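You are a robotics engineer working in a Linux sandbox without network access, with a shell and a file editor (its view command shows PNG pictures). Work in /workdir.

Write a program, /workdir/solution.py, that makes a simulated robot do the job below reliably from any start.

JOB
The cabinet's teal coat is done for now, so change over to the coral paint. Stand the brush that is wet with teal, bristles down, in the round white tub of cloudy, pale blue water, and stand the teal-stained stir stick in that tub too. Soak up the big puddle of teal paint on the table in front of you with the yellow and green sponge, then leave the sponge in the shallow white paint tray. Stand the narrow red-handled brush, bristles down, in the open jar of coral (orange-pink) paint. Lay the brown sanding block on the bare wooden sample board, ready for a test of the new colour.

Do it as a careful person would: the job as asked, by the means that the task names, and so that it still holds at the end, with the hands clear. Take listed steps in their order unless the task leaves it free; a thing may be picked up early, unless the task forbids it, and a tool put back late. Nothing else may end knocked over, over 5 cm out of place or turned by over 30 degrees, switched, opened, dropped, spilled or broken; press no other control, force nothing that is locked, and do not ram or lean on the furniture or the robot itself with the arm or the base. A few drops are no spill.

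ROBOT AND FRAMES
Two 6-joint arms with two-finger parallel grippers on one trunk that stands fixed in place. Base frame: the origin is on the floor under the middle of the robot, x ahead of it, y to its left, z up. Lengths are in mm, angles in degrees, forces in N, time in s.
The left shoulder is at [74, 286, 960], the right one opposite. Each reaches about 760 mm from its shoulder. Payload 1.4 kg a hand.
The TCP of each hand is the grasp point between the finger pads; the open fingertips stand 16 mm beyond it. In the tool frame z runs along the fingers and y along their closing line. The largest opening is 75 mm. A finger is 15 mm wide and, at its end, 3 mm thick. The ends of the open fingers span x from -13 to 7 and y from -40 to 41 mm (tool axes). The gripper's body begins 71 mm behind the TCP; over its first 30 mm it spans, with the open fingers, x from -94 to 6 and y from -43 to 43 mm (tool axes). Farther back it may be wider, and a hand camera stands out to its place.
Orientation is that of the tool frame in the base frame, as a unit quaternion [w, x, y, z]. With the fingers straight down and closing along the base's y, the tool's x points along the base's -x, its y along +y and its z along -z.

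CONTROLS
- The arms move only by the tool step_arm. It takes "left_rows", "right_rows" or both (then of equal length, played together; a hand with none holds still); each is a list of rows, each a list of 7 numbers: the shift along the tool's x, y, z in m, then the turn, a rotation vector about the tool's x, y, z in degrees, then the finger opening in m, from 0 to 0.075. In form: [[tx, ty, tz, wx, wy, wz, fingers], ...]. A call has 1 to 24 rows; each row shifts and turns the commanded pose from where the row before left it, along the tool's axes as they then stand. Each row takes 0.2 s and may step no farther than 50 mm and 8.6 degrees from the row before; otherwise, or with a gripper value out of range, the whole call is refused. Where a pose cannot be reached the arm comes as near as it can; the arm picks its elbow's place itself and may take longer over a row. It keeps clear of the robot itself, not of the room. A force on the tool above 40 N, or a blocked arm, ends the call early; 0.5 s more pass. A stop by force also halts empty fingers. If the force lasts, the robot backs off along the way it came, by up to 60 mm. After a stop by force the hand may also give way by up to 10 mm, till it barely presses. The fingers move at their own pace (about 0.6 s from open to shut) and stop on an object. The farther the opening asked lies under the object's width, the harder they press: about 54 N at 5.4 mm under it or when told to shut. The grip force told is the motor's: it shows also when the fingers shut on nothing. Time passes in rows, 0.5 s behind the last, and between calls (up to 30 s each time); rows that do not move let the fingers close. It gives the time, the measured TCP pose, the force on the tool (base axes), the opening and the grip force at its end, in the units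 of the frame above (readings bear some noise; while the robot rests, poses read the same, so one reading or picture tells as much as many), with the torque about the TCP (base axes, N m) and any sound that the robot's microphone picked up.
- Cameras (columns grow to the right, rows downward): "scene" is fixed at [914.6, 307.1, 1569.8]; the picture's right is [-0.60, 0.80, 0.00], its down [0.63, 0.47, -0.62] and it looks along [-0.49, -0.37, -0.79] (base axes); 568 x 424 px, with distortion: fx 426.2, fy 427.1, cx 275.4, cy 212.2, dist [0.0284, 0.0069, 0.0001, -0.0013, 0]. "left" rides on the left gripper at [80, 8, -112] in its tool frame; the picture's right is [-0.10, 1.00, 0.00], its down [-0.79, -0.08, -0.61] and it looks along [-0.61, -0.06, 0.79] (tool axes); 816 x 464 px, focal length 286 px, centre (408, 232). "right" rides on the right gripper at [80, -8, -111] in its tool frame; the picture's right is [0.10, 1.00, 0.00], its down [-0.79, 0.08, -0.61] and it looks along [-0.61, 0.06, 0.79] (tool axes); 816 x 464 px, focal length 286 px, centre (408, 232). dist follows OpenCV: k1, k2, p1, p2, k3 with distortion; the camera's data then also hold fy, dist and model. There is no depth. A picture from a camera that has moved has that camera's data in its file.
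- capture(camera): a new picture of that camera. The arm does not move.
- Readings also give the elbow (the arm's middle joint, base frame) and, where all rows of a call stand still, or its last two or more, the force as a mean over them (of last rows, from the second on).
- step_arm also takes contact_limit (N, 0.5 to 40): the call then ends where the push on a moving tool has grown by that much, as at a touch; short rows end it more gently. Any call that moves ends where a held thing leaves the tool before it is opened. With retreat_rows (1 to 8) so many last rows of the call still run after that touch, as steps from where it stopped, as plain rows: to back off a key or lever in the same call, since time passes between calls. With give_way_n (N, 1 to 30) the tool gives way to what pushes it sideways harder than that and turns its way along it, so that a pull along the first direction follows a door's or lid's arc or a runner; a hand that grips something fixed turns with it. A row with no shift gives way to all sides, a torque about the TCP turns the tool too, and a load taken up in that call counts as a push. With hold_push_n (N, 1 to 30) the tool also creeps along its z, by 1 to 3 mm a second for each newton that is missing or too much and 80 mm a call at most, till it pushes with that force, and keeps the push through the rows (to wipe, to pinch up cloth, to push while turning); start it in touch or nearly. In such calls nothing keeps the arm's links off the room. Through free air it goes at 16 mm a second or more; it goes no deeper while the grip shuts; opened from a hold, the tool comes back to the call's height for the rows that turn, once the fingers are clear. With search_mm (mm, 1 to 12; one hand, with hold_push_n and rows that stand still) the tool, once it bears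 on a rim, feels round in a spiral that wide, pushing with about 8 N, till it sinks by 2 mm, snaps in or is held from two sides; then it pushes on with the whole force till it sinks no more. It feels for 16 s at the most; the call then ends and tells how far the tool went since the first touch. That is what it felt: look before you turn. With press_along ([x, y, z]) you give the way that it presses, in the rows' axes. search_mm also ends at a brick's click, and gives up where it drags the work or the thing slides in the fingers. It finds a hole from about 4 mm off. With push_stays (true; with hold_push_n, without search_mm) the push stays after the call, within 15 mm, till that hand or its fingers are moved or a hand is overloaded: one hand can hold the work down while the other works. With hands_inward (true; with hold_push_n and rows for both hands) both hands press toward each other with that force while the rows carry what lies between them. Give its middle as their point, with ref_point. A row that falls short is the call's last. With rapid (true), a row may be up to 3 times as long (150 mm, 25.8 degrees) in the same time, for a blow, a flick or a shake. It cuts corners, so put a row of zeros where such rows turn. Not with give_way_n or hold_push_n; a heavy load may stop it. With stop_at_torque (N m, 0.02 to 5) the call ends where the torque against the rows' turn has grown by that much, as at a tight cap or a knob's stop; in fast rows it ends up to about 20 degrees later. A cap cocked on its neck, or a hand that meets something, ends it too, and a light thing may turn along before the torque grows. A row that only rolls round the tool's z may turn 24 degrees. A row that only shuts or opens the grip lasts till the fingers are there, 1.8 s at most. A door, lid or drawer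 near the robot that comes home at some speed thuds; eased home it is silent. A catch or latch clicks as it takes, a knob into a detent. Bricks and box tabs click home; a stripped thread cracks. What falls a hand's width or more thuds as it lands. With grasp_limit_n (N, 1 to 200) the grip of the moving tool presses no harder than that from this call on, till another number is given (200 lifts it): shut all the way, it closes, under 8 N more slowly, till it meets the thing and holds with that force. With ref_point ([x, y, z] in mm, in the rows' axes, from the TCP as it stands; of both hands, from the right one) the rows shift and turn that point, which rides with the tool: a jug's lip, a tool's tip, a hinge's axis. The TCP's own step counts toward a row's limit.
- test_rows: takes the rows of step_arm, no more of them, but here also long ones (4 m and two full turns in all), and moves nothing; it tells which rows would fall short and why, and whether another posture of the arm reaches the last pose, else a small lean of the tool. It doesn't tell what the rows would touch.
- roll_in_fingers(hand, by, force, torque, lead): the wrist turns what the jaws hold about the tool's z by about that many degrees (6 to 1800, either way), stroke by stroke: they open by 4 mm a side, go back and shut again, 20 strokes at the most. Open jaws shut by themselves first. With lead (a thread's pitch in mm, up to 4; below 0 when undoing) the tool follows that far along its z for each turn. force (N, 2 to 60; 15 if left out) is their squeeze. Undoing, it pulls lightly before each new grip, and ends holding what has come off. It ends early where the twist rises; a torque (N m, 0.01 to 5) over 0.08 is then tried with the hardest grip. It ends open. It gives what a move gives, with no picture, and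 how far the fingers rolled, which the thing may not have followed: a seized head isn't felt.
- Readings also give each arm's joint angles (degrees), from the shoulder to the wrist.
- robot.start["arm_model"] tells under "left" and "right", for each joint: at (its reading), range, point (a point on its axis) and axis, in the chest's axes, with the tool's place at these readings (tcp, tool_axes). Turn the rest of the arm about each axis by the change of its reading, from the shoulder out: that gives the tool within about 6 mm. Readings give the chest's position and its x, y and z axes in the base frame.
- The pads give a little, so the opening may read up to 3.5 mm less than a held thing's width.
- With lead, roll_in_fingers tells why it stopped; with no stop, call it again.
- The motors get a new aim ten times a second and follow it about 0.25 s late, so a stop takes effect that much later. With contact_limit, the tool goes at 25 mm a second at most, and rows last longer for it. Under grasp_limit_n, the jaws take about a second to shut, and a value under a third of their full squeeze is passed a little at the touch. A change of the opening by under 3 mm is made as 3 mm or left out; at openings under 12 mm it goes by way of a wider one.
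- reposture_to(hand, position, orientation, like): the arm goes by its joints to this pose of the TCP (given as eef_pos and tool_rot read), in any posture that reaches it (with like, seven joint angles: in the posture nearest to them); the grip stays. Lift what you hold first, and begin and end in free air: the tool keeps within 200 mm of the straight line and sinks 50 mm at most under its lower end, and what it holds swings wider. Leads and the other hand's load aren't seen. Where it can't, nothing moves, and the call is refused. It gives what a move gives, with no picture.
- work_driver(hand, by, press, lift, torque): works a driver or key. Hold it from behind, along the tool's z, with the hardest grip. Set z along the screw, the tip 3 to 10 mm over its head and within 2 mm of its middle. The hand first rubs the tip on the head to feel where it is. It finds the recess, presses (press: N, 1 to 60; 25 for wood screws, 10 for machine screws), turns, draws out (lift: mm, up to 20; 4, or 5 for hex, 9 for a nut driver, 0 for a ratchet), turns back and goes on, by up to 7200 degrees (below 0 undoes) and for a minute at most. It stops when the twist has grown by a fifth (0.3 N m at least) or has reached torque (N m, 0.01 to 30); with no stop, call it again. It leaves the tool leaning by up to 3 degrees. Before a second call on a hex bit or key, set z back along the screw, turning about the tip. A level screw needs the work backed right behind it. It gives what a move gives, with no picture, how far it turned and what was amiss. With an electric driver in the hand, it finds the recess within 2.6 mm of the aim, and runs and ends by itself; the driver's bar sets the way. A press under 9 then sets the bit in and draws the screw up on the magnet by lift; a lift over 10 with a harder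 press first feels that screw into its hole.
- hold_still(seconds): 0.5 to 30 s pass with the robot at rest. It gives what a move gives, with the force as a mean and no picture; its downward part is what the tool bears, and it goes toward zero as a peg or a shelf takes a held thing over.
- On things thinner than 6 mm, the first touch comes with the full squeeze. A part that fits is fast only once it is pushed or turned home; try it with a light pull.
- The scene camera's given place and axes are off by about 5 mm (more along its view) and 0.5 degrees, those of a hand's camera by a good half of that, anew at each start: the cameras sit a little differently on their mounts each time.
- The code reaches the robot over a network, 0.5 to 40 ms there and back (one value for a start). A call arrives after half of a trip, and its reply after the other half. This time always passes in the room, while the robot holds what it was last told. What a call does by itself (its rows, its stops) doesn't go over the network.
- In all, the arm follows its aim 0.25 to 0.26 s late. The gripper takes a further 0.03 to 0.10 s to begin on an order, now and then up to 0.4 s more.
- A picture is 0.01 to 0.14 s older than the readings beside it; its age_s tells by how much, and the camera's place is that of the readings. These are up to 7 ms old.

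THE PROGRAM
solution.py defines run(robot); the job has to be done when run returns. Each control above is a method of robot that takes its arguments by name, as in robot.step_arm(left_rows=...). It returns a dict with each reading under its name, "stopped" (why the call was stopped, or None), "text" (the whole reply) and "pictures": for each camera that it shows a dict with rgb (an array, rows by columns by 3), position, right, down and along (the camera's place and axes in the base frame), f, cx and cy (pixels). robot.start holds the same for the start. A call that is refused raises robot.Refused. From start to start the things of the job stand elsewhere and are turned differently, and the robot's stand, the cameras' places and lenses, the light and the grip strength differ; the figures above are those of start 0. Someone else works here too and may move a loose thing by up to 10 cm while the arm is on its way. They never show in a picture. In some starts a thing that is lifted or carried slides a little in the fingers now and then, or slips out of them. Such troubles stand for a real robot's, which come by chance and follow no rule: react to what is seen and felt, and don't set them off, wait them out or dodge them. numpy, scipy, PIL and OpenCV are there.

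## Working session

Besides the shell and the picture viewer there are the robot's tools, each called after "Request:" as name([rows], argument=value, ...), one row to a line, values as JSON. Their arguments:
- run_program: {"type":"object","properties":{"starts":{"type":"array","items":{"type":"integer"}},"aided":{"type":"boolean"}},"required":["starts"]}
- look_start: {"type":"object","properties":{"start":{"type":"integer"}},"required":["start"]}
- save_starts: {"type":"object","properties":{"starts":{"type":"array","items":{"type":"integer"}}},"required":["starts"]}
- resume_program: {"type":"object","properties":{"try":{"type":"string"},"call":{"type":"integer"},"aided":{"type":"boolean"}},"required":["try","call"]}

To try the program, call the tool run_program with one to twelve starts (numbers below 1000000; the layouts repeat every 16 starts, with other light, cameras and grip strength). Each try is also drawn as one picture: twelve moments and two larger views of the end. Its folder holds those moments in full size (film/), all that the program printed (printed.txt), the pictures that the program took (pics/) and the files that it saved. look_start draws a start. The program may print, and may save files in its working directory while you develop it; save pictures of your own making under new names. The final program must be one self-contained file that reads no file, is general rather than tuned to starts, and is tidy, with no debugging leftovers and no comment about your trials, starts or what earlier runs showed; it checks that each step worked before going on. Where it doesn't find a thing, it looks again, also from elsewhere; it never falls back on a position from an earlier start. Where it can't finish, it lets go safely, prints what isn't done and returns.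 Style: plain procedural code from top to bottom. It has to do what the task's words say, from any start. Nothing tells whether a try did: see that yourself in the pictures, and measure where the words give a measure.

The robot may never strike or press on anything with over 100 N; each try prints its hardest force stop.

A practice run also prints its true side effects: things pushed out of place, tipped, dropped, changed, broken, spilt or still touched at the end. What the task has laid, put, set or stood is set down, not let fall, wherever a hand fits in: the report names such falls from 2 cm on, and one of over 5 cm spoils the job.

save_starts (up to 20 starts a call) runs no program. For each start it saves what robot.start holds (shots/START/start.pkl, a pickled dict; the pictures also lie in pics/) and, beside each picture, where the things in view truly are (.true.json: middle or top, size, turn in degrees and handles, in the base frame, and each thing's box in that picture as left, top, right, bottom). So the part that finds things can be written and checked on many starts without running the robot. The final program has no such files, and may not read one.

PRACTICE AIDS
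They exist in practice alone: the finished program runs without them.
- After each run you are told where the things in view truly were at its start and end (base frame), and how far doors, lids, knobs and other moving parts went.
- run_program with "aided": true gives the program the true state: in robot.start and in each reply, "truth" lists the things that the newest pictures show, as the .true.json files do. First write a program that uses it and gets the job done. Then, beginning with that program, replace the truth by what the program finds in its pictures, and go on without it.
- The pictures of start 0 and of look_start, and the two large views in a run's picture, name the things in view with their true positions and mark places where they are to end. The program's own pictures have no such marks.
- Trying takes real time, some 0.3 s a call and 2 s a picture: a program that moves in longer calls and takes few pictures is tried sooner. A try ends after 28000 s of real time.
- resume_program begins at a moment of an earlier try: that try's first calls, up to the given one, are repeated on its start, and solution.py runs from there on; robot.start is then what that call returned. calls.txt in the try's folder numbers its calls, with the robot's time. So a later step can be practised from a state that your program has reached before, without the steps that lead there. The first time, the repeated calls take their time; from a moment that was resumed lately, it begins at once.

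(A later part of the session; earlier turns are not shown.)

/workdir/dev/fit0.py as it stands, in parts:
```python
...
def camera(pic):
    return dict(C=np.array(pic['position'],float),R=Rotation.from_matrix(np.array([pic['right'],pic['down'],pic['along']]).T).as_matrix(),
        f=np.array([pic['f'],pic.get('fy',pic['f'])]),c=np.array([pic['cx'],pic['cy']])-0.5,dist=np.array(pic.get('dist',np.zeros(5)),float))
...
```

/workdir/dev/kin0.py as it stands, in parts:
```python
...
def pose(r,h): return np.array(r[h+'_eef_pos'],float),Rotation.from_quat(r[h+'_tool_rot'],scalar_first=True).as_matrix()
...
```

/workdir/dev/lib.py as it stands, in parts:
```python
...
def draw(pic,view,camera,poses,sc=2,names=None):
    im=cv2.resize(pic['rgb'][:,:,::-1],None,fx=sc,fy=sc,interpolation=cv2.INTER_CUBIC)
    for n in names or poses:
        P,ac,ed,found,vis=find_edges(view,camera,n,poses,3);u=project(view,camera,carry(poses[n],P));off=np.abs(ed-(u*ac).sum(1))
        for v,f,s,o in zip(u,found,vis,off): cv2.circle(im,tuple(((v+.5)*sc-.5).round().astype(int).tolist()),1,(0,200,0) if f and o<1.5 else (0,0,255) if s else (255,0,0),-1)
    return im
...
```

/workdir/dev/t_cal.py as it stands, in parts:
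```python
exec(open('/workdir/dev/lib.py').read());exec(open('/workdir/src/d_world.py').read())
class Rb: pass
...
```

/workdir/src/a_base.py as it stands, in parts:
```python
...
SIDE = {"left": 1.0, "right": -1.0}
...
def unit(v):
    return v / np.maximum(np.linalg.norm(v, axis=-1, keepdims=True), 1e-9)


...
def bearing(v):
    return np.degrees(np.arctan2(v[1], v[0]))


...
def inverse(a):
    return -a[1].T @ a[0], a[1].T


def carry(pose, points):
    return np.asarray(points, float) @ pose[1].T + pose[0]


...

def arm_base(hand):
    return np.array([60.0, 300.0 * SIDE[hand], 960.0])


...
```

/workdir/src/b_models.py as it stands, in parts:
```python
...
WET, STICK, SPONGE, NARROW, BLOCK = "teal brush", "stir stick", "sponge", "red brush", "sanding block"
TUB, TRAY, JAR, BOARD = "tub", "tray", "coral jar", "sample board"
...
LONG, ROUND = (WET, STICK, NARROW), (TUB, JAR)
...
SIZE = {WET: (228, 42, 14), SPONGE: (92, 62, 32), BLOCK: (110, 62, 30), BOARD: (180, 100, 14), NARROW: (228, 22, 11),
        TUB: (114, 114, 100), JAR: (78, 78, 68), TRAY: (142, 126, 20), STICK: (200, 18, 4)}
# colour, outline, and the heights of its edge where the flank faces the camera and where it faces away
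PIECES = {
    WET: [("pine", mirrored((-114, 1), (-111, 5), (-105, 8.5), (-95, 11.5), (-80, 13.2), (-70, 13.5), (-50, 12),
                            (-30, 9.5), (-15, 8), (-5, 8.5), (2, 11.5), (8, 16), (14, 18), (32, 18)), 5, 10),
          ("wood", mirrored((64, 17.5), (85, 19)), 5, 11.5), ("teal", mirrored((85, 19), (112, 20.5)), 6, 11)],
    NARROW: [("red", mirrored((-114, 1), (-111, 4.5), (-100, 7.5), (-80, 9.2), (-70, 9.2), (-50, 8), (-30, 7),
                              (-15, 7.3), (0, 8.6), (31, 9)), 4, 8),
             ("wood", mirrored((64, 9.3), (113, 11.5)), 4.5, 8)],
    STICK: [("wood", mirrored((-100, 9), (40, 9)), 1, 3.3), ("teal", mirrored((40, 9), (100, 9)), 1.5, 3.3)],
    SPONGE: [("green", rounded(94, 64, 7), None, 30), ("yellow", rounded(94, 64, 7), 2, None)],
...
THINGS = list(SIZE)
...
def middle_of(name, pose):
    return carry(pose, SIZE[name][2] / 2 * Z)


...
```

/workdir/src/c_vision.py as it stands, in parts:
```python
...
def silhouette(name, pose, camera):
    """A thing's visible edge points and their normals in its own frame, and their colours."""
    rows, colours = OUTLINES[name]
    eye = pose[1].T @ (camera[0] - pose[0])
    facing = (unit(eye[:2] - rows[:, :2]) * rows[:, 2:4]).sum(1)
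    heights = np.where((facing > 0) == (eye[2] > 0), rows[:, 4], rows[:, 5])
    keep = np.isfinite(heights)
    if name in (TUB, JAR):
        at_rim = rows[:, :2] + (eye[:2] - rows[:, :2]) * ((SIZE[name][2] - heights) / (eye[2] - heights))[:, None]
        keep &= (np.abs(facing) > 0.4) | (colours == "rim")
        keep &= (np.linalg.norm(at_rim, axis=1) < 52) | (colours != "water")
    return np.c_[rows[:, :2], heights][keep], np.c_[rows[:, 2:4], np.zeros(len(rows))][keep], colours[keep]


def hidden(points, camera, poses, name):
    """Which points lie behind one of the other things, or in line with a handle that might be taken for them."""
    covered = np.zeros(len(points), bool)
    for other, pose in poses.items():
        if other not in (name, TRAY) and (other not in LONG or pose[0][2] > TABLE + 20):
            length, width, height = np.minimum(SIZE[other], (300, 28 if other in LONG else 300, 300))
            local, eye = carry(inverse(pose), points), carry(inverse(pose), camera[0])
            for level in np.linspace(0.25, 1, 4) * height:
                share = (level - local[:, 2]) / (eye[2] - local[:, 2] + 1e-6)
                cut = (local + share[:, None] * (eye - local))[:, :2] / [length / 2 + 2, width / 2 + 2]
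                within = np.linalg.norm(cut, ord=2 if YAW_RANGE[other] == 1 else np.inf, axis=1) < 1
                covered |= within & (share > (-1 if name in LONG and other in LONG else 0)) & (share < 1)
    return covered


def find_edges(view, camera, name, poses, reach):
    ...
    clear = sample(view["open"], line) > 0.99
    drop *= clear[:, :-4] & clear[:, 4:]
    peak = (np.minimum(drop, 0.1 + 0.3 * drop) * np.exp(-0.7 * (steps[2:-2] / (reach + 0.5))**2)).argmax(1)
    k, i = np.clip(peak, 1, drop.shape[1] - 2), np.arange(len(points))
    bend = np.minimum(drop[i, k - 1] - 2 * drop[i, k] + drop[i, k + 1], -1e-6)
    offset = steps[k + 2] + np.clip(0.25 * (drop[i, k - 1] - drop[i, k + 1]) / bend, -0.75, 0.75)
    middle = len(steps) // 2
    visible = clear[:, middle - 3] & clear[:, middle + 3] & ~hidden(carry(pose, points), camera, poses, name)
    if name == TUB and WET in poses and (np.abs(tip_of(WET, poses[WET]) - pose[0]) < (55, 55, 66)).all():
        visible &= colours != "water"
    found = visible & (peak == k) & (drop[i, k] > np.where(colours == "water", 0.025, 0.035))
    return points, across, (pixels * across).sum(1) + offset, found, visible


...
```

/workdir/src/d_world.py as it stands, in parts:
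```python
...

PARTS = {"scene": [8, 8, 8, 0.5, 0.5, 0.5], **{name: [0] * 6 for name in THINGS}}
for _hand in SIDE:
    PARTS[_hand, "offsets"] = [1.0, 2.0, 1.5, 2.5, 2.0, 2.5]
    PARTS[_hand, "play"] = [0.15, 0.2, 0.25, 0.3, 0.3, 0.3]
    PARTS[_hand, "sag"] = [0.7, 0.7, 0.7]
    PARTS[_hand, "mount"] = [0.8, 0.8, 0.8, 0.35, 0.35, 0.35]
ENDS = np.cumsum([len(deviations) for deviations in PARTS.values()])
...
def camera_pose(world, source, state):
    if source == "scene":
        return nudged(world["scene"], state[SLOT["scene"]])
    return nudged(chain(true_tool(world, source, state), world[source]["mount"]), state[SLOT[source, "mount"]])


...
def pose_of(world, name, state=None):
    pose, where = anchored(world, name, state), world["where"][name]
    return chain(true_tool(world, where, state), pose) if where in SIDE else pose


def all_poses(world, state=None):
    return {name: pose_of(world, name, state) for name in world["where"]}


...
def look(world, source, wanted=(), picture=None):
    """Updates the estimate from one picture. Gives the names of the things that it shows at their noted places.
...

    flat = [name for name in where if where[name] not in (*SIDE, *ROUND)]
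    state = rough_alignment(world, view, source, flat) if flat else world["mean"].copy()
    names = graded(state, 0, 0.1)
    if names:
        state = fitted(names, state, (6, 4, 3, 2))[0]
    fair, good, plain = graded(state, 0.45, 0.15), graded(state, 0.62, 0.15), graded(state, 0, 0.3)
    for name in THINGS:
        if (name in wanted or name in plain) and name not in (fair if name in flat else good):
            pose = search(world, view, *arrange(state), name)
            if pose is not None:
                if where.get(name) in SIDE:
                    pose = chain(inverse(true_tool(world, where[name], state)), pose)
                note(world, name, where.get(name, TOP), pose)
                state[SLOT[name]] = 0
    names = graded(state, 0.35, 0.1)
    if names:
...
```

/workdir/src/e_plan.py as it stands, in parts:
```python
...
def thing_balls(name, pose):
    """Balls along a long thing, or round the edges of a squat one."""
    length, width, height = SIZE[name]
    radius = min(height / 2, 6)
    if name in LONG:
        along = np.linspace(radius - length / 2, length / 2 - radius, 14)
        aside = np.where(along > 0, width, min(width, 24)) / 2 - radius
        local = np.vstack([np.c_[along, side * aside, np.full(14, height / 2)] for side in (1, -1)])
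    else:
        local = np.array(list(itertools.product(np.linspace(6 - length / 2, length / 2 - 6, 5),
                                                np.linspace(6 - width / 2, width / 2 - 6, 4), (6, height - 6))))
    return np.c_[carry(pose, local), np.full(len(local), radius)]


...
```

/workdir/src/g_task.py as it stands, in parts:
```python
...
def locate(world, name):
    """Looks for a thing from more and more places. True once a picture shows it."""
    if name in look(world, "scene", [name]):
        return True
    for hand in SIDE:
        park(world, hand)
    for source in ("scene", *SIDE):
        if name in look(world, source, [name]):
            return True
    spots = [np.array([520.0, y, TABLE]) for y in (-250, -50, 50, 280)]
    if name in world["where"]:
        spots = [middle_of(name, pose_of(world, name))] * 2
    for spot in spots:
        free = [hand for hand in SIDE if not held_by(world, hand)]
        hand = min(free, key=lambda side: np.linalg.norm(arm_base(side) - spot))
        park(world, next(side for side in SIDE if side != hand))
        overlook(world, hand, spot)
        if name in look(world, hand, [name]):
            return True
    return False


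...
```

```bash
cd /workdir && cat dev/wrap.py dev/build.sh dev/lib.py; cat runs/009_start1/log.txt | cut -c1-220; ls runs/009_start1
```

```text
# ---- practice logging
import pickle as _pickle, time as _time, traceback as _tb, copy as _copy
_TN={'wet paint brush':WET,'used stir stick':STICK,'wax sponge':SPONGE,'narrow paint brush':NARROW,'sanding block':BLOCK,'brush water tub':TUB,'white paint tray':TRAY,'coral paint jar':JAR,'bare sample board':BOARD}
np.set_printoptions(precision=1,suppress=True,linewidth=200)
_S={'n':0,'truth':{},'calls':[],'depth':0,'looks':[]}
_F=open('log.txt','w')
def _log(*a): print(' '*_S['depth']+' '.join(str(x) for x in a),file=_F,flush=True)
def _tr(n):
    t=_S['truth'].get(n)
    if not t: return ''
    return 'TRUE c%s yaw %s tilt %s z %s'%([round(x) for x in t['centre']],t.get('yaw'),t.get('tilt'),t.get('foot_top_z',t.get('top_z')))
def _est(w,n):
    if n not in w['where']: return 'unknown'
    p=pose_of(w,n);return 'EST %s c%s yaw %.0f tilt %.0f'%(w['where'][n],[round(x) for x in middle_of(n,p)],bearing(p[1][:,0]),np.degrees(np.arccos(np.clip(p[1][2,2],-1,1))))
class _R:
    def __init__(s,r): s.r=r;s.start=r.start;s.Refused=r.Refused
    def __getattr__(s,k):
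        def f(**kw):
            r=getattr(s.r,k)(**kw);_S['n']+=1
            for t in r.get('truth') or []:
                if t['name'] in _TN:
                    n=_TN[t['name']];o=_S['truth'].get(n)
                    if o and _S.get('w') and _S['w']['where'].get(n) not in SIDE and np.linalg.norm(np.subtract(o['centre'],t['centre']))>9 and n not in _S.get('busy',()): _log('!!MOVED call',_S['n'],n,o['centre'],'->',t['centre'])
                    _S['truth'][n]=t
            if 'w' in _S: _S['busy']=[n for n,x in _S['w']['where'].items() if x in SIDE]+(_S.get('busy',[]) if not r.get('truth') else [])
            _S['calls'].append((k,kw,{a:b for a,b in r.items() if k=='capture' or a!='pictures'}))
            if r.get('stopped'): _log('!!STOP call',_S['n'],r['stopped'][:110])
            for l in r['text'].split('\n'):
                if any(x in l for x in ('sound','heard','thud','leant','out of reach')): _log('!!TEXT call',_S['n'],l[:200])
            return r
        return f
def _wrap(name,show=None):
    if name not in globals(): return
    g=globals()[name]
    def f(w,*a,**k):
        _S['depth']+=1;_S['w']=w
        if name=='look': before=_copy.deepcopy({k:v for k,v in w.items() if k not in('robot','view','clutter','reply')})
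        try: r=g(w,*a,**k)
        except Setback as e:
            if not hasattr(e,'told'): e.told=1;_log('!!SETBACK #%d'%_S['n'],name,e)
            raise
        finally: _S['depth']-=1
        if name=='look': _S['looks'].append(dict(n=_S['n'],src=a[0],wanted=list(a[1]) if len(a)>1 else [],start=len(a)>2,before=before,reply={k:v for k,v in w['reply'].items() if k!='pictures'},truth=dict(_S['truth']),after=_copy.deepcopy({k:w[k] for k in('mean','anchor','where')})))
        _log('#%d t%.0f'%(_S['n'],w['reply']['time']),name,*[x for x in a if isinstance(x,(str,float,int))],show(w,r,*a) if show else '-> %s'%(r,))
        return r
    globals()[name]=f
def _mv(w,r,h,*a):
    tool=a[0] if np.ndim(a[-1])==0 else a[-1]
    t=true_tool(w,h)
    return 'to %s err %s %.1fdeg op %.0f'%(tool[0].round(),t[0]-tool[0],apart(t,tool)[1],w['reply'][h+'_opening'])
def _mv2(w,r,h,*a): return _mv(w,r,h,[x for x in a if isinstance(x,tuple)][-1],0)
def _lk(w,r,src,*a):
    s=' '.join('%s %.2f/%.1f'%(n[:3]+n[-1],*g) for n,g in w['grades'].items() if g[1]>.1)
    for n in (a[0] if a and len(a[0])<4 else []): s+='\n        ~ '+n+' '+_est(w,n)+' '+_tr(n)
    return s
for _n in ('travel','line','settle'): _wrap(_n,_mv2)
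_wrap('look',_lk)
_wrap('set_grip',lambda w,r,h,*a:'-> %.1f %.0fN'%(r,w['reply'][h+'_finger_force']))
_wrap('take',lambda w,r,h,n,g,*a:'grasp %s %s'%(g[0],g[1][:,2]*10))
_wrap('put',lambda w,r,h,t,*a:'')
_wrap('advance',lambda w,r,n:'%s %s'%(_est(w,n),_tr(n)))
_wrap('plan',lambda w,r,n:'-> %s'%(r and (r[0],r[1],r[3][0]),))
_wrap('search',lambda w,r,v,c,p,n,*a:'-> %s %s'%(None if r is None else (middle_of(n,r).round(),round(bearing(r[1][:,0]))),_tr(n)))
for _n in ('locate','soak','withdraw','set_aside','overlook'): _wrap(_n)
_run=run
def run(robot):
    t0=_time.time();r=_R(robot)
    try:
        _run(r)
    except Exception: _log(_tb.format_exc());print(_tb.format_exc()[-700:])
    _pickle.dump((robot.start,_S['calls'],_S['looks']),open('log.pkl','wb'))
    for n in STEPS: _log('FINAL',n,_est(_S['w'],n),_tr(n))
    _log('END calls',_S['n'],'real',round(_time.time()-t0),'cpu',round(_time.process_time()))
#!/bin/bash
cd /workdir
python - "$@" <<'P'
import glob,sys
parts=[open(f).read().strip('\n') for f in sorted(glob.glob('src/*.py'))]
s='\n\n\n'.join(parts)+'\n'
if 'final' not in sys.argv: s+=open('dev/wrap.py').read()
compile(s,'solution.py','exec');open('solution.py','w').write(s);print(len(s.split('\n')),'lines')
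P
import pickle,json,time,sys,glob,os
for f in sorted(glob.glob('/workdir/src/*.py')): exec(compile(open(f).read(),f,'exec'))
np.set_printoptions(precision=1,suppress=True,linewidth=170)
TN={'wet paint brush':WET,'used stir stick':STICK,'wax sponge':SPONGE,'narrow paint brush':NARROW,'sanding block':BLOCK,'brush water tub':TUB,'white paint tray':TRAY,'coral paint jar':JAR,'bare sample board':BOARD}
def tplace(t):
    if 'yaw' in t: return np.array([*t['centre'][:2],t['yaw']])
    c=np.array(t['corners'])[:,:2];e=[c[1]-c[0]+c[2]-c[3],c[2]-c[1]+c[3]-c[0]];e=max(e,key=np.linalg.norm)
    return np.array([*c.mean(0),bearing(e)])
def tdict(things): return {TN[t['name']]:tplace(t) for t in things if t['name'] in TN}
def truth(s):
    th={}
    for c in ('scene','right','left'): th.update(tdict(json.load(open(f'/workdir/shots/{s}/pics/000_{c}.true.json'))['things']))
    return th
def start(s): return pickle.load(open(f'/workdir/shots/{s}/start.pkl','rb'))
def perr(n,a,b):
    d=a-b;r=YAW_RANGE[n];d[2]=0 if r==1 else (d[2]+r/2)%r-r/2;return d
def place_of(p): return np.array([p[0][0],p[0][1],bearing(p[1][:,0])])
def draw(pic,view,camera,poses,sc=2,names=None):
    im=cv2.resize(pic['rgb'][:,:,::-1],None,fx=sc,fy=sc,interpolation=cv2.INTER_CUBIC)
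    for n in names or poses:
        P,ac,ed,found,vis=find_edges(view,camera,n,poses,3);u=project(view,camera,carry(poses[n],P));off=np.abs(ed-(u*ac).sum(1))
        for v,f,s,o in zip(u,found,vis,off): cv2.circle(im,tuple(((v+.5)*sc-.5).round().astype(int).tolist()),1,(0,200,0) if f and o<1.5 else (0,0,255) if s else (255,0,0),-1)
    return im
class Rb: pass
def fake(s):
    rb=Rb();rb.start=start(s);return rb
 #0 t0 search teal brush -> (array([ 393., -234.,  727.]), -90) 
 #0 t0 search sponge -> (array([ 533., -226.,  736.]), 111) 
 #0 t0 search sanding block -> (array([493., 253., 735.]), 90) 
 #0 t0 search sample board -> (array([669., 154., 727.]), -2) 
 #0 t0 search red brush -> (array([422., 314., 726.]), -97) 
 #0 t0 search tub -> (array([645., -46., 770.]), 0) 
 #0 t0 search coral jar -> (array([488.,  68., 754.]), 0) 
 #0 t0 search tray -> (array([ 659., -251.,  730.]), 89) 
 #0 t0 search stir stick -> (array([ 473., -275.,  722.]), -90) 
#0 t0 look scene teah 0.95/1.0 spoe 1.00/1.0 sank 1.00/1.0 samd 1.00/1.0 redh 0.99/1.0 tubb 0.98/1.0 corr 0.76/1.0 tray 1.00/1.0 stik 0.81/0.9
#0 t0 look left teah 0.79/0.9 spoe 0.94/0.8 sank 1.00/0.6 samd 1.00/1.0 redh 0.99/1.0 tubb 0.74/0.3 corr 0.85/1.0 tray 0.96/0.2 stik 0.81/1.0
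#0 t0 look right teah 0.87/0.9 spoe 1.00/0.7 sank 1.00/0.9 samd 0.71/0.3 redh 0.98/1.0 tubb 0.96/0.5 corr 0.78/0.6 tray 1.00/0.6 stik 0.80/0.7
#0 t0 look scene teah 0.95/1.0 spoe 1.00/1.0 sank 0.99/1.0 samd 1.00/1.0 redh 0.99/1.0 tubb 0.99/1.0 corr 0.76/1.0 tray 1.00/1.0 stik 0.82/0.9
#1 t9 travel left to [ 230.  470. 1000.] err [-2.8  1.6  0.1] 0.3deg op 75
#2 t12 travel right to [ 230. -470. 1000.] err [0.3 1.1 0.7] 0.2deg op 75
#3 t12 look left sank 0.95/1.0 samd 0.99/1.0 redh 0.92/1.0 corr 1.00/0.4
#4 t12 look right teah 0.78/0.9 spoe 1.00/0.8 tubb 0.87/0.6 tray 1.00/0.6 stik 0.79/1.0
#5 t12 look scene teah 0.94/1.0 spoe 1.00/1.0 sank 0.99/1.0 samd 1.00/1.0 redh 0.99/1.0 tubb 0.95/1.0 corr 0.76/1.0 tray 1.00/0.9 stik 0.80/0.9
  #6 t12 look scene teah 0.93/1.0 spoe 1.00/1.0 sank 0.99/1.0 samd 1.00/1.0 redh 0.99/1.0 tubb 0.94/1.0 corr 0.76/1.0 tray 1.00/0.9 stik 0.81/0.9
        ~ teal brush EST table c[391, -243, 727] yaw -92 tilt 0 TRUE c[400, -238, 727] yaw -90.0 tilt 0 z [719.0, 734.0]
 #6 t12 locate teal brush -> True
  #7 t12 look scene teah 0.92/1.0 spoe 1.00/1.0 sank 0.99/1.0 samd 1.00/1.0 redh 0.99/1.0 tubb 0.93/1.0 corr 0.77/1.0 tray 1.00/0.9 stik 0.80/0.9
        ~ tub EST table c[650, -60, 770] yaw 0 tilt 0 TRUE c[653, -48, 770] yaw 176.0 tilt 0 z [720.0, 820.0]
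 #7 t12 locate tub -> True
 #7 t12 plan teal brush -> ('teal brush', 'tub', 'right')
  #8 t20 travel right to [ 392. -193.  825.] err [3.1 1.7 3.3] 1.0deg op 75
  #9 t20 look right teah 0.92/0.6 spoe 1.00/0.5 samd 0.94/0.1 tubb 0.92/0.8 tray 0.50/0.3 stik 0.82/0.3
        ~ teal brush EST table c[390, -244, 727] yaw -92 tilt 0 TRUE c[400, -238, 727] yaw -90.0 tilt 0 z [719.0, 734.0]
  #10 t22 line right to [ 391. -194.  760.] err [-0.8 -1.  -0.3] 0.1deg op 51
  #11 t22 look right teah 0.91/0.4 spoe 1.00/0.6 samd 1.00/0.5 tubb 0.83/0.1 corr 0.50/0.2 stik 0.95/0.2
        ~ teal brush EST table c[390, -244, 727] yaw -92 tilt 0 TRUE c[400, -238, 727] yaw -90.0 tilt 0 z [719.0, 734.0]
  #12 t24 line right to [ 391. -194.  760.] err [-0.3 -0.3 -0.8] 0.2deg op 51
  #12 t24 settle right to [ 391. -194.  760.] err [-0.3 -0.3 -0.8] 0.2deg op 51
  #13 t25 line right to [ 391. -194.  734.] err [-1.6 -1.   0.5] 0.3deg op 51
  #15 t27 settle right 2 to [ 391. -194.  734.] err [-1.1 -0.8  1. ] 0.6deg op 51
  #16 t28 set_grip right 0.0 -> 23.5 53N
  #17 t30 line right to [ 391. -194.  796.] err [-0.2  0.9 -1. ] 0.4deg op 24
  #18 t30 look right teah 0.89/0.4 spoe 1.00/0.4 samd 0.92/0.5 tubb 0.95/0.5 tray 0.29/0.1 stik 0.88/0.2
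        ~ teal brush EST right c[389, -243, 784] yaw -92 tilt 1 TRUE c[400, -237, 785] yaw -90.0 tilt 0 z [777.0, 792.0]
  #19 t30 look scene teah 0.91/0.7 spoe 1.00/1.0 sank 0.99/1.0 samd 1.00/1.0 redh 0.99/1.0 tubb 0.95/1.0 corr 0.79/1.0 tray 1.00/1.0 stik 0.83/0.9
        ~ teal brush EST right c[389, -243, 784] yaw -92 tilt 1 TRUE c[400, -237, 785] yaw -90.0 tilt 0 z [777.0, 792.0]
 #19 t30 take right teal brush grasp [-50.   0.  16.] [ -0.   0. -10.]
  #21 t39 travel right to [ 707. -126.  997.] err [-1.6 -0.7 -8.1] 1.1deg op 24
  #22 t39 look right teah 0.90/0.4
        ~ teal brush EST right c[693, -108, 942] yaw 136 tilt 60 TRUE c[696, -95, 941] yaw 139.0 tilt 60 z [838.0, 1044.0]
Traceback (most recent call last):
  File "solution.py", line 1583, in run
    _run(r)
    ~~~~^^^
  File "solution.py", line 1503, in run
    advance(world, name)
    ~~~~~~~^^^^^^^^^^^^^
  File "solution.py", line 1552, in f
    try: r=g(w,*a,**k)
           ~^^^^^^^^^^
  File "solution.py", line 1489, in advance
    put(world, hand, target, goals)
    ~~~^^^^^^^^^^^^^^^^^^^^^^^^^^^^
  File "solution.py", line 1552, in f
    try: r=g(w,*a,**k)
           ~^^^^^^^^^^
  File "solution.py", line 1362, in put
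    check_hold(world, hand, *watched)
    ~~~~~~~~~~^^^^^^^^^^^^^^^^^^^^^^^
  File "solution.py", line 1344, in check_hold
    seen = look(world, hand, [name]) | look(world, "scene", [name, *wanted])
                                       ~~~~^^^^^^^^^^^^^^^^^^^^^^^^^^^^^^^^^
  File "solution.py", line 1552, in f
    try: r=g(w,*a,**k)
           ~^^^^^^^^^^
  File "solution.py", line 749, in look
    pose = search(world, view, *arrange(state), name)
  File "solution.py", line 1552, in f
    try: r=g(w,*a,**k)
           ~^^^^^^^^^^
  File "solution.py", line 702, in search
    suspects = likeliest(view, camera, name, slid_trials(world, name, poses[name]), TABLE)
                                             ~~~~~~~~~~~^^^^^^^^^^^^^^^^^^^^^^^^^^
  File "solution.py", line 693, in slid_trials
    return carry(pose, pivot - R @ (pivot + np.outer(along, X) + np.outer(down, Z))), pose[1] @ R
                               ~~^~~~~~~~~~~~~~~~~~~~~~~~~~~~~~~~~~~~~~~~~~~~~~~~~~
ValueError: matmul: Input operand 1 has a mismatch in its core dimension 0, with gufunc signature (n?,k),(k,m?)->(n?,m?) (size 4000 is different from 3)

FINAL teal brush EST right c[693, -108, 942] yaw 136 tilt 60 TRUE c[696, -94, 942] yaw 139.0 tilt 60 z [839.0, 1045.0]
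FINAL stir stick EST table c[469, -288, 722] yaw -92 tilt 0 TRUE c[480, -280, 722] yaw -90.0 tilt 0 z [720.0, 724.0]
FINAL sponge EST table c[531, -239, 736] yaw 110 tilt 0 TRUE c[540, -230, 736] yaw None tilt None z 752.0
FINAL red brush EST table c[434, 307, 726] yaw -98 tilt 0 TRUE c[428, 311, 725] yaw -97.0 tilt 0 z [719.0, 731.0]
FINAL sanding block EST table c[504, 243, 735] yaw 88 tilt 0 TRUE c[499, 249, 735] yaw -90.0 tilt 0 z [720.0, 750.0]
END calls 23 real 108 cpu 13
calls.txt
film
film.png
log.pkl
log.txt
pics
printed.txt
solution.py
```

```bash
cd /workdir && python - <<'P'
import re
s=open('src/d_world.py').read()
s=s.replace("""    return carry(pose, pivot - R @ (pivot + np.outer(along, X) + np.outer(down, Z))), pose[1] @ R
""","""    slid = pivot + np.outer(along, X) + np.outer(down, Z)
    return carry(pose, pivot - np.einsum("nij,nj->ni", R, slid)), pose[1] @ R
""")
open('src/d_world.py','w').write(s)
P
cat > dev/relook.py <<'P'
"""relook.py RUN call [out.png]: replays the look made at that call, and draws it."""
import sys
exec(open('/workdir/dev/lib.py').read())
def load(run): return pickle.load(open(f'/workdir/runs/{run}/log.pkl','rb'))
def picture_of(data,L):
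    st,calls,looks=data
    return st['pictures'][L['src']] if L['start'] else calls[L['n']-1][2]['pictures'][L['src']]
def world_of(L):
    import copy
    w=copy.deepcopy(L['before']);w['reply']=L['reply'];return w
def tr(L,n):
    t=L['truth'].get(n)
    return t and 'TRUE c%s yaw %s tilt %s'%([round(x) for x in t['centre']],t.get('yaw'),t.get('tilt'))
def est(w,n):
    if n not in w['where']: return 'unknown'
    p=pose_of(w,n);return 'EST %s c%s yaw %.0f tilt %.0f'%(w['where'][n],[round(x) for x in middle_of(n,p)],bearing(p[1][:,0]),np.degrees(np.arccos(np.clip(p[1][2,2],-1,1))))
if __name__=='__main__':
    data=load(sys.argv[1]);ims=[]
    for n in sys.argv[2].split(','):
        L=[l for l in data[2] if l['n']==int(n)][-1];w=world_of(L);pic=picture_of(data,L)
        t=time.time();r=look(w,L['src'],L['wanted'],pic);print(n,L['src'],L['wanted'],'%.1fs'%(time.time()-t),' '.join('%s %.2f/%.1f'%(k[:3]+k[-1],*g) for k,g in w['grades'].items() if g[1]>.1))
        for k in L['wanted']: print('   ',k,est(w,k),tr(L,k))
        im=draw(pic,w['view'],camera_pose(w,L['src'],w['mean']),all_poses(w),sc=2 if L['src']=='scene' else 1.4)
        ims.append(cv2.copyMakeBorder(im,0,0,0,1143-im.shape[1],0))
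    cv2.imwrite('/workdir/dev/v.png',np.vstack(ims))
P
export OMP_NUM_THREADS=1; python - <<'P'
exec(open('/workdir/dev/relook.py').read().split("if __name__")[0])
for run in ('009_start1','009_start10'):
    data=load(run);st,calls,looks=data
    L=looks[-1]
    w=world_of(L);w.update(L['after']);w['reply']=L['reply']
    w=world_of(L);look(w,L['src'],L['wanted'],picture_of(data,L))
    pic=calls[-1][2]['pictures']['scene']
    t=time.time();r=look(w,'scene',[WET,TUB],pic);print(time.time()-t,r,w['grades'],est(w,WET),tr(L,WET))
    cv2.imwrite(f'/workdir/dev/v{run[-1]}.png',draw(pic,w['view'],camera_pose(w,'scene',w['mean']),all_poses(w)))
P
```

```text
0.5789511203765869 {'stir stick', 'tray', 'sanding block', 'teal brush', 'sponge', 'red brush', 'sample board', 'tub'} {'teal brush': (np.float64(0.4895833333333333), np.float64(0.7384615384615385)), 'sponge': (np.float64(1.0), np.float64(1.0)), 'sanding block': (np.float64(1.0), np.float64(0.972972972972973)), 'sample board': (np.float64(0.9586776859504132), np.float64(0.9758064516129032)), 'red brush': (np.float64(0.9545454545454546), np.float64(0.6534653465346535)), 'tub': (np.float64(0.8493150684931506), np.float64(0.6886792452830188)), 'coral jar': (np.float64(0.0), np.float64(0.0)), 'tray': (np.float64(1.0), np.float64(0.9912280701754386)), 'stir stick': (np.float64(0.8247422680412371), np.float64(0.9326923076923077))} EST right c[696, -113, 951] yaw 139 tilt 59 TRUE c[696, -95, 941] yaw 139.0 tilt 60
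0.5952072143554688 {'stir stick', 'tray', 'sanding block', 'sponge', 'red brush', 'sample board', 'tub', 'coral jar'} {'teal brush': (np.float64(0.4), np.float64(0.9230769230769231)), 'sponge': (np.float64(1.0), np.float64(1.0)), 'sanding block': (np.float64(1.0), np.float64(0.9864864864864865)), 'sample board': (np.float64(0.967741935483871), np.float64(1.0)), 'red brush': (np.float64(0.9888888888888889), np.float64(0.8910891089108911)), 'tub': (np.float64(0.9150943396226415), np.float64(1.0)), 'coral jar': (np.float64(0.7692307692307693), np.float64(1.0)), 'tray': (np.float64(1.0), np.float64(0.9736842105263158)), 'stir stick': (np.float64(0.8269230769230769), np.float64(1.0))} EST right c[661, -63, 945] yaw -33 tilt 72 TRUE c[651, -69, 950] yaw -34.0 tilt 72
```

```bash
cd /workdir && python -c "
import cv2,numpy as np
a=cv2.imread('dev/v1.png');b=cv2.imread('dev/v0.png')
cv2.imwrite('dev/v.png',np.hstack([a[100:700,150:850],b[100:700,150:850]]))"
```

```text
(no output)
```

View /workdir/dev/v.png

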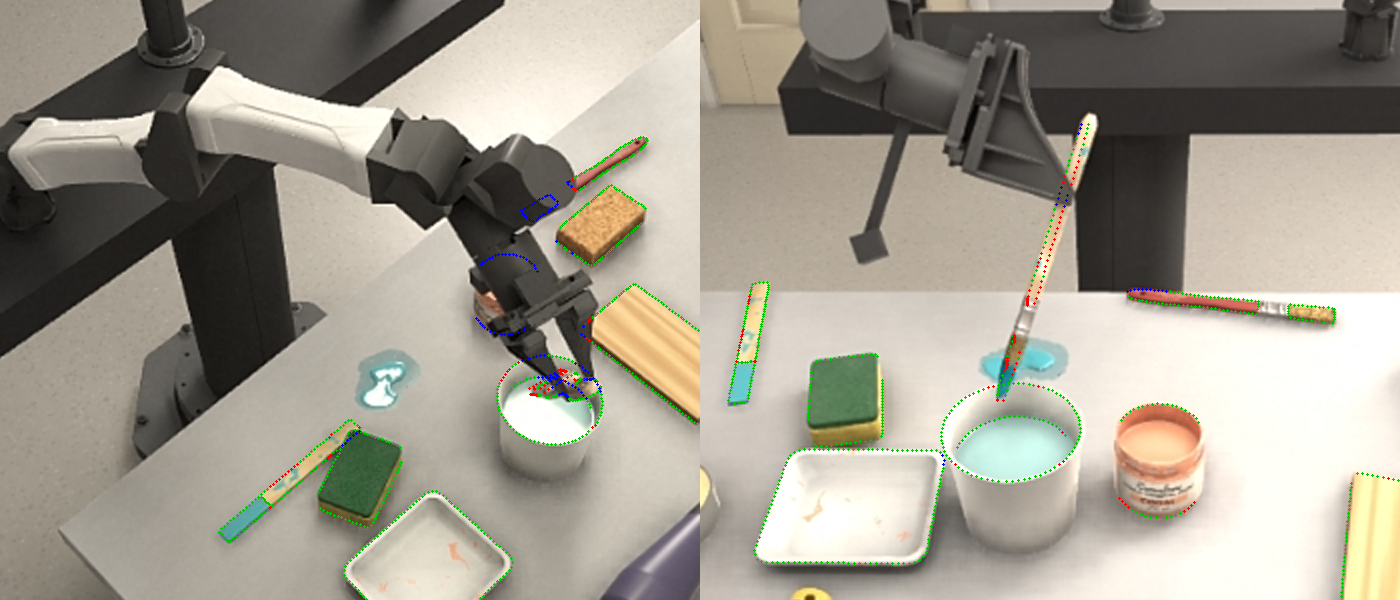

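```bash
cd /workdir && cp -r src dev/src_v2 && python - <<'P'
s=open('src/b_models.py').read()
s=s.replace("""# colour, outline, and the heights of its edge where the flank faces the camera and where it faces away
""","""# colour, outline, and the heights of its lower and its upper edge; the long things are rounded between the two
""")
s=s.replace("(32, 18)), 5, 10),","(32, 18)), 1.5, 13),")
s=s.replace("(85, 19)), 5, 11.5),","(85, 19)), 3, 12.5),").replace("(112, 20.5)), 6, 11)]","(112, 20.5)), 4, 12)]")
s=s.replace("(31, 9)), 4, 8),","(31, 9)), 1, 10.5),").replace("(113, 11.5)), 4.5, 8)]","(113, 11.5)), 2.5, 9.5)]")
s=s.replace("(40, 9)), 1, 3.3),","(40, 9)), 0, 4),").replace("(100, 9)), 1.5, 3.3)]","(100, 9)), 0, 4)]")
s=s.replace("""for name in THINGS}




def middle_of""","""for name in THINGS}


def middle_of""")
open('src/b_models.py','w').write(s)
s=open('src/c_vision.py').read()
old=s[s.index("    facing = (unit(eye[:2]"):s.index("def hidden(")]
new='''    outward = np.c_[rows[:, 2:4], np.zeros(len(rows))]
    if name in LONG:
        points, radii = np.c_[rows[:, :2], rows[:, 4:].mean(1)], (rows[:, 5:] - rows[:, 4:5]) / 2
        sight = (eye - points) * np.where(eye[2] > points[:, 2:], 1, -1)
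        normals = unit(sight[:, 2:] * outward - np.outer((sight * outward).sum(1) * radii[:, 0].astype(bool), Z))
        return points + radii * (normals - outward), normals, colours
    facing = (unit(eye[:2] - rows[:, :2]) * rows[:, 2:4]).sum(1)
    heights = np.where((facing > 0) == (eye[2] > 0), rows[:, 4], rows[:, 5])
    keep = np.isfinite(heights)
    if name in ROUND:
        at_rim = rows[:, :2] + (eye[:2] - rows[:, :2]) * ((SIZE[name][2] - heights) / (eye[2] - heights))[:, None]
        keep &= (np.abs(facing) > 0.4) | (colours == "rim")
        keep &= (np.linalg.norm(at_rim, axis=1) < 52) | (colours != "water")
    return np.c_[rows[:, :2], heights][keep], outward[keep], colours[keep]


'''
s=s.replace(old,new)
s=s.replace("""    if name == TUB and WET in poses and""","""    if name in LONG:
        visible &= np.abs(unit(carry(inverse(pose), camera[0]) - points)[:, 0]) < 0.92
    if name == TUB and WET in poses and""")
open('src/c_vision.py','w').write(s)
s=open('src/d_world.py').read()
s=s.replace("""        if (name in wanted or name in plain) and name not in (fair if name in flat else good):""","""        if (name in wanted or name in plain and where[name] not in SIDE) and name not in (fair if name in flat else good):""")
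open('src/d_world.py','w').write(s)
s=open('src/g_task.py').read()
s=s.replace("""    seen = look(world, hand, [name]) | look(world, "scene", [name, *wanted])
    if not seen >= {name, *wanted}:
        seen |= look(world, next(side for side in SIDE if side != hand), [name, *wanted])
    return seen
""","""    seen = look(world, hand, [name])
    seen |= look(world, "scene", list({name, *wanted} - seen))
    if not seen >= {name, *wanted}:
        seen |= look(world, other_hand(hand), list({name, *wanted} - seen))
    return seen
""")
s=s.replace("next(side for side in SIDE if side != hand)","other_hand(hand)")
open('src/g_task.py','w').write(s)
s=open('src/f_motion.py').read()
s=s.replace("next(side for side in SIDE if side != hand)","other_hand(hand)")
open('src/f_motion.py','w').write(s)
s=open('src/a_base.py').read()
s=s.replace("def arm_base(hand):","""def other_hand(hand):
    return "left" if hand == "right" else "right"


def arm_base(hand):""")
open('src/a_base.py','w').write(s)
P
export OMP_NUM_THREADS=1; cat dev/t_look.py; python - <<'P'
exec(open('/workdir/dev/relook.py').read().split("if __name__")[0])
for run in ('009_start1','009_start10'):
    data=load(run);st,calls,looks=data
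    for L in looks:
        w=world_of(L);look(w,L['src'],L['wanted'],picture_of(data,L));print(L['n'],L['src'],' '.join('%s %.2f/%.1f'%(k[:3]+k[-1],*g) for k,g in w['grades'].items() if g[1]>.1 and k in LONG))
    pic=calls[-1][2]['pictures']['scene']
    t=time.time();r=look(w,'scene',[TUB],pic);print(time.time()-t,r,w['grades'][WET],est(w,WET),tr(L,WET))
    cv2.imwrite(f'/workdir/dev/v{run[-1]}.png',draw(pic,w['view'],camera_pose(w,'scene',w['mean']),all_poses(w),sc=4))
a=cv2.imread('dev/v0.png');cv2.imwrite('dev/v.png',a[300:1100,700:1500])
P
```

```text
exec(open('/workdir/dev/lib.py').read())
for s in range(int(sys.argv[1]),int(sys.argv[2])):
    rb=fake(s);T=truth(s);t0=time.time();w=new_world(rb)
    out=[]
    for src in ('scene','right','left'):
        seen=look(w,src,[n for n in THINGS if n not in w['where']],rb.start['pictures'][src])
        out.append(src[0]+':'+','.join(n[:3]+n[-1]+'%.2f/%.1f'%g for n,g in w['grades'].items() if g[1]>.3 and g[0]<.55))
    e=np.array([perr(n,place_of(pose_of(w,n)),T[n]) if n in w['where'] else [99,99,99] for n in THINGS])
    print(s,'%.1fs'%(time.time()-t0),'mean',e.mean(0),'maxdev',np.abs(e-e.mean(0)).max(0),*out)
0 scene teah 0.94/1.0 redh 0.99/1.0 stik 0.82/0.9
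0 left teah 0.81/1.0 redh 0.97/1.0 stik 0.80/1.0
0 right teah 0.86/0.9 redh 0.97/1.0 stik 0.80/0.7
0 scene teah 0.94/1.0 redh 0.99/1.0 stik 0.82/0.9
3 left redh 0.96/1.0
4 right teah 0.80/0.9 stik 0.78/1.0
5 scene teah 0.93/1.0 redh 0.99/1.0 stik 0.81/0.9
6 scene teah 0.93/1.0 redh 0.99/1.0 stik 0.82/0.9
7 scene teah 0.95/1.0 redh 0.99/1.0 stik 0.82/0.9
9 right teah 0.92/0.6 stik 0.82/0.3
11 right teah 0.98/0.4 stik 0.95/0.2
18 right teah 0.89/0.4 stik 0.88/0.2
19 scene teah 0.90/0.7 redh 0.99/1.0 stik 0.83/0.9
22 right teah 0.92/0.4
0.3767416477203369 {'stir stick', 'red brush', 'sponge', 'sample board', 'tray', 'sanding block', 'tub'} (np.float64(0.0), np.float64(0.0)) EST right c[693, -108, 942] yaw 137 tilt 60 TRUE c[696, -95, 941] yaw 139.0 tilt 60
0 scene teah 0.88/1.0 redh 0.99/0.9 stik 0.84/1.0
0 left teah 0.83/1.0 redh 1.00/0.9 stik 0.88/1.0
0 right teah 0.88/0.8 redh 0.98/1.0 stik 0.87/1.0
0 scene teah 0.86/1.0 redh 0.99/0.9 stik 0.86/1.0
3 left redh 0.95/0.8
4 right teah 0.83/1.0 stik 0.82/1.0
5 scene teah 0.83/1.0 redh 0.99/0.9 stik 0.84/1.0
6 scene teah 0.85/1.0 redh 0.99/0.9 stik 0.84/1.0
7 scene teah 0.82/1.0 redh 0.99/0.9 stik 0.84/1.0
9 right teah 0.92/0.6 redh 0.97/0.6
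11 right teah 0.98/0.3
18 right teah 0.87/0.4
19 scene teah 0.89/0.9 redh 0.99/0.9 stik 0.86/1.0
22 right teah 0.86/0.3 redh 0.74/0.5
0.4821140766143799 {'stir stick', 'red brush', 'sponge', 'sample board', 'coral jar', 'tray', 'sanding block', 'teal brush', 'tub'} (np.float64(0.6339285714285714), np.float64(0.8615384615384616)) EST right c[661, -62, 946] yaw -33 tilt 73 TRUE c[651, -69, 950] yaw -34.0 tilt 72
```

View /workdir/dev/v.png

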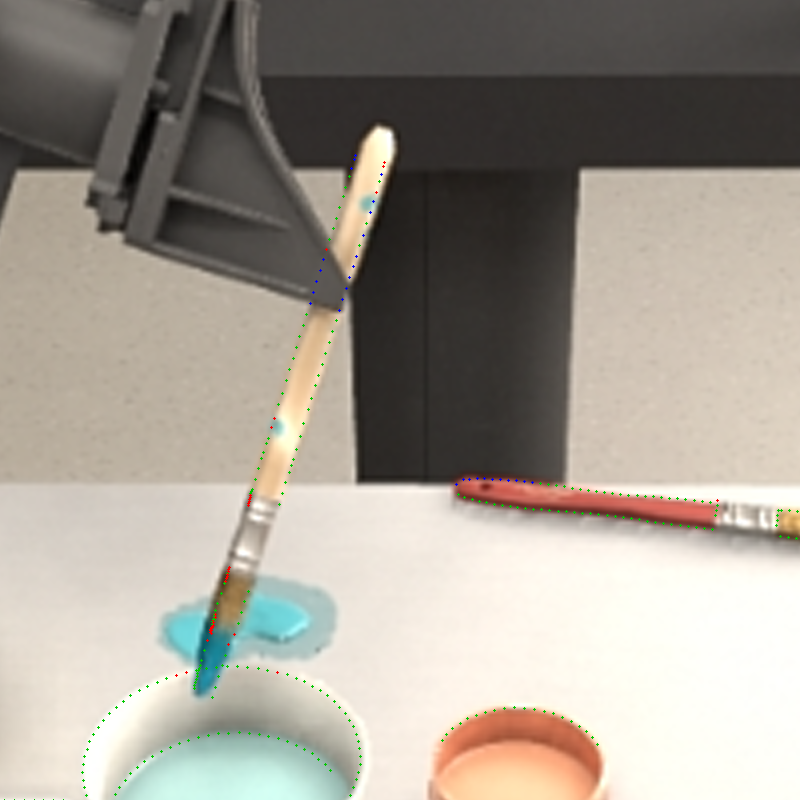

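```bash
cd /workdir && dev/build.sh
```

```text
1600 lines
```

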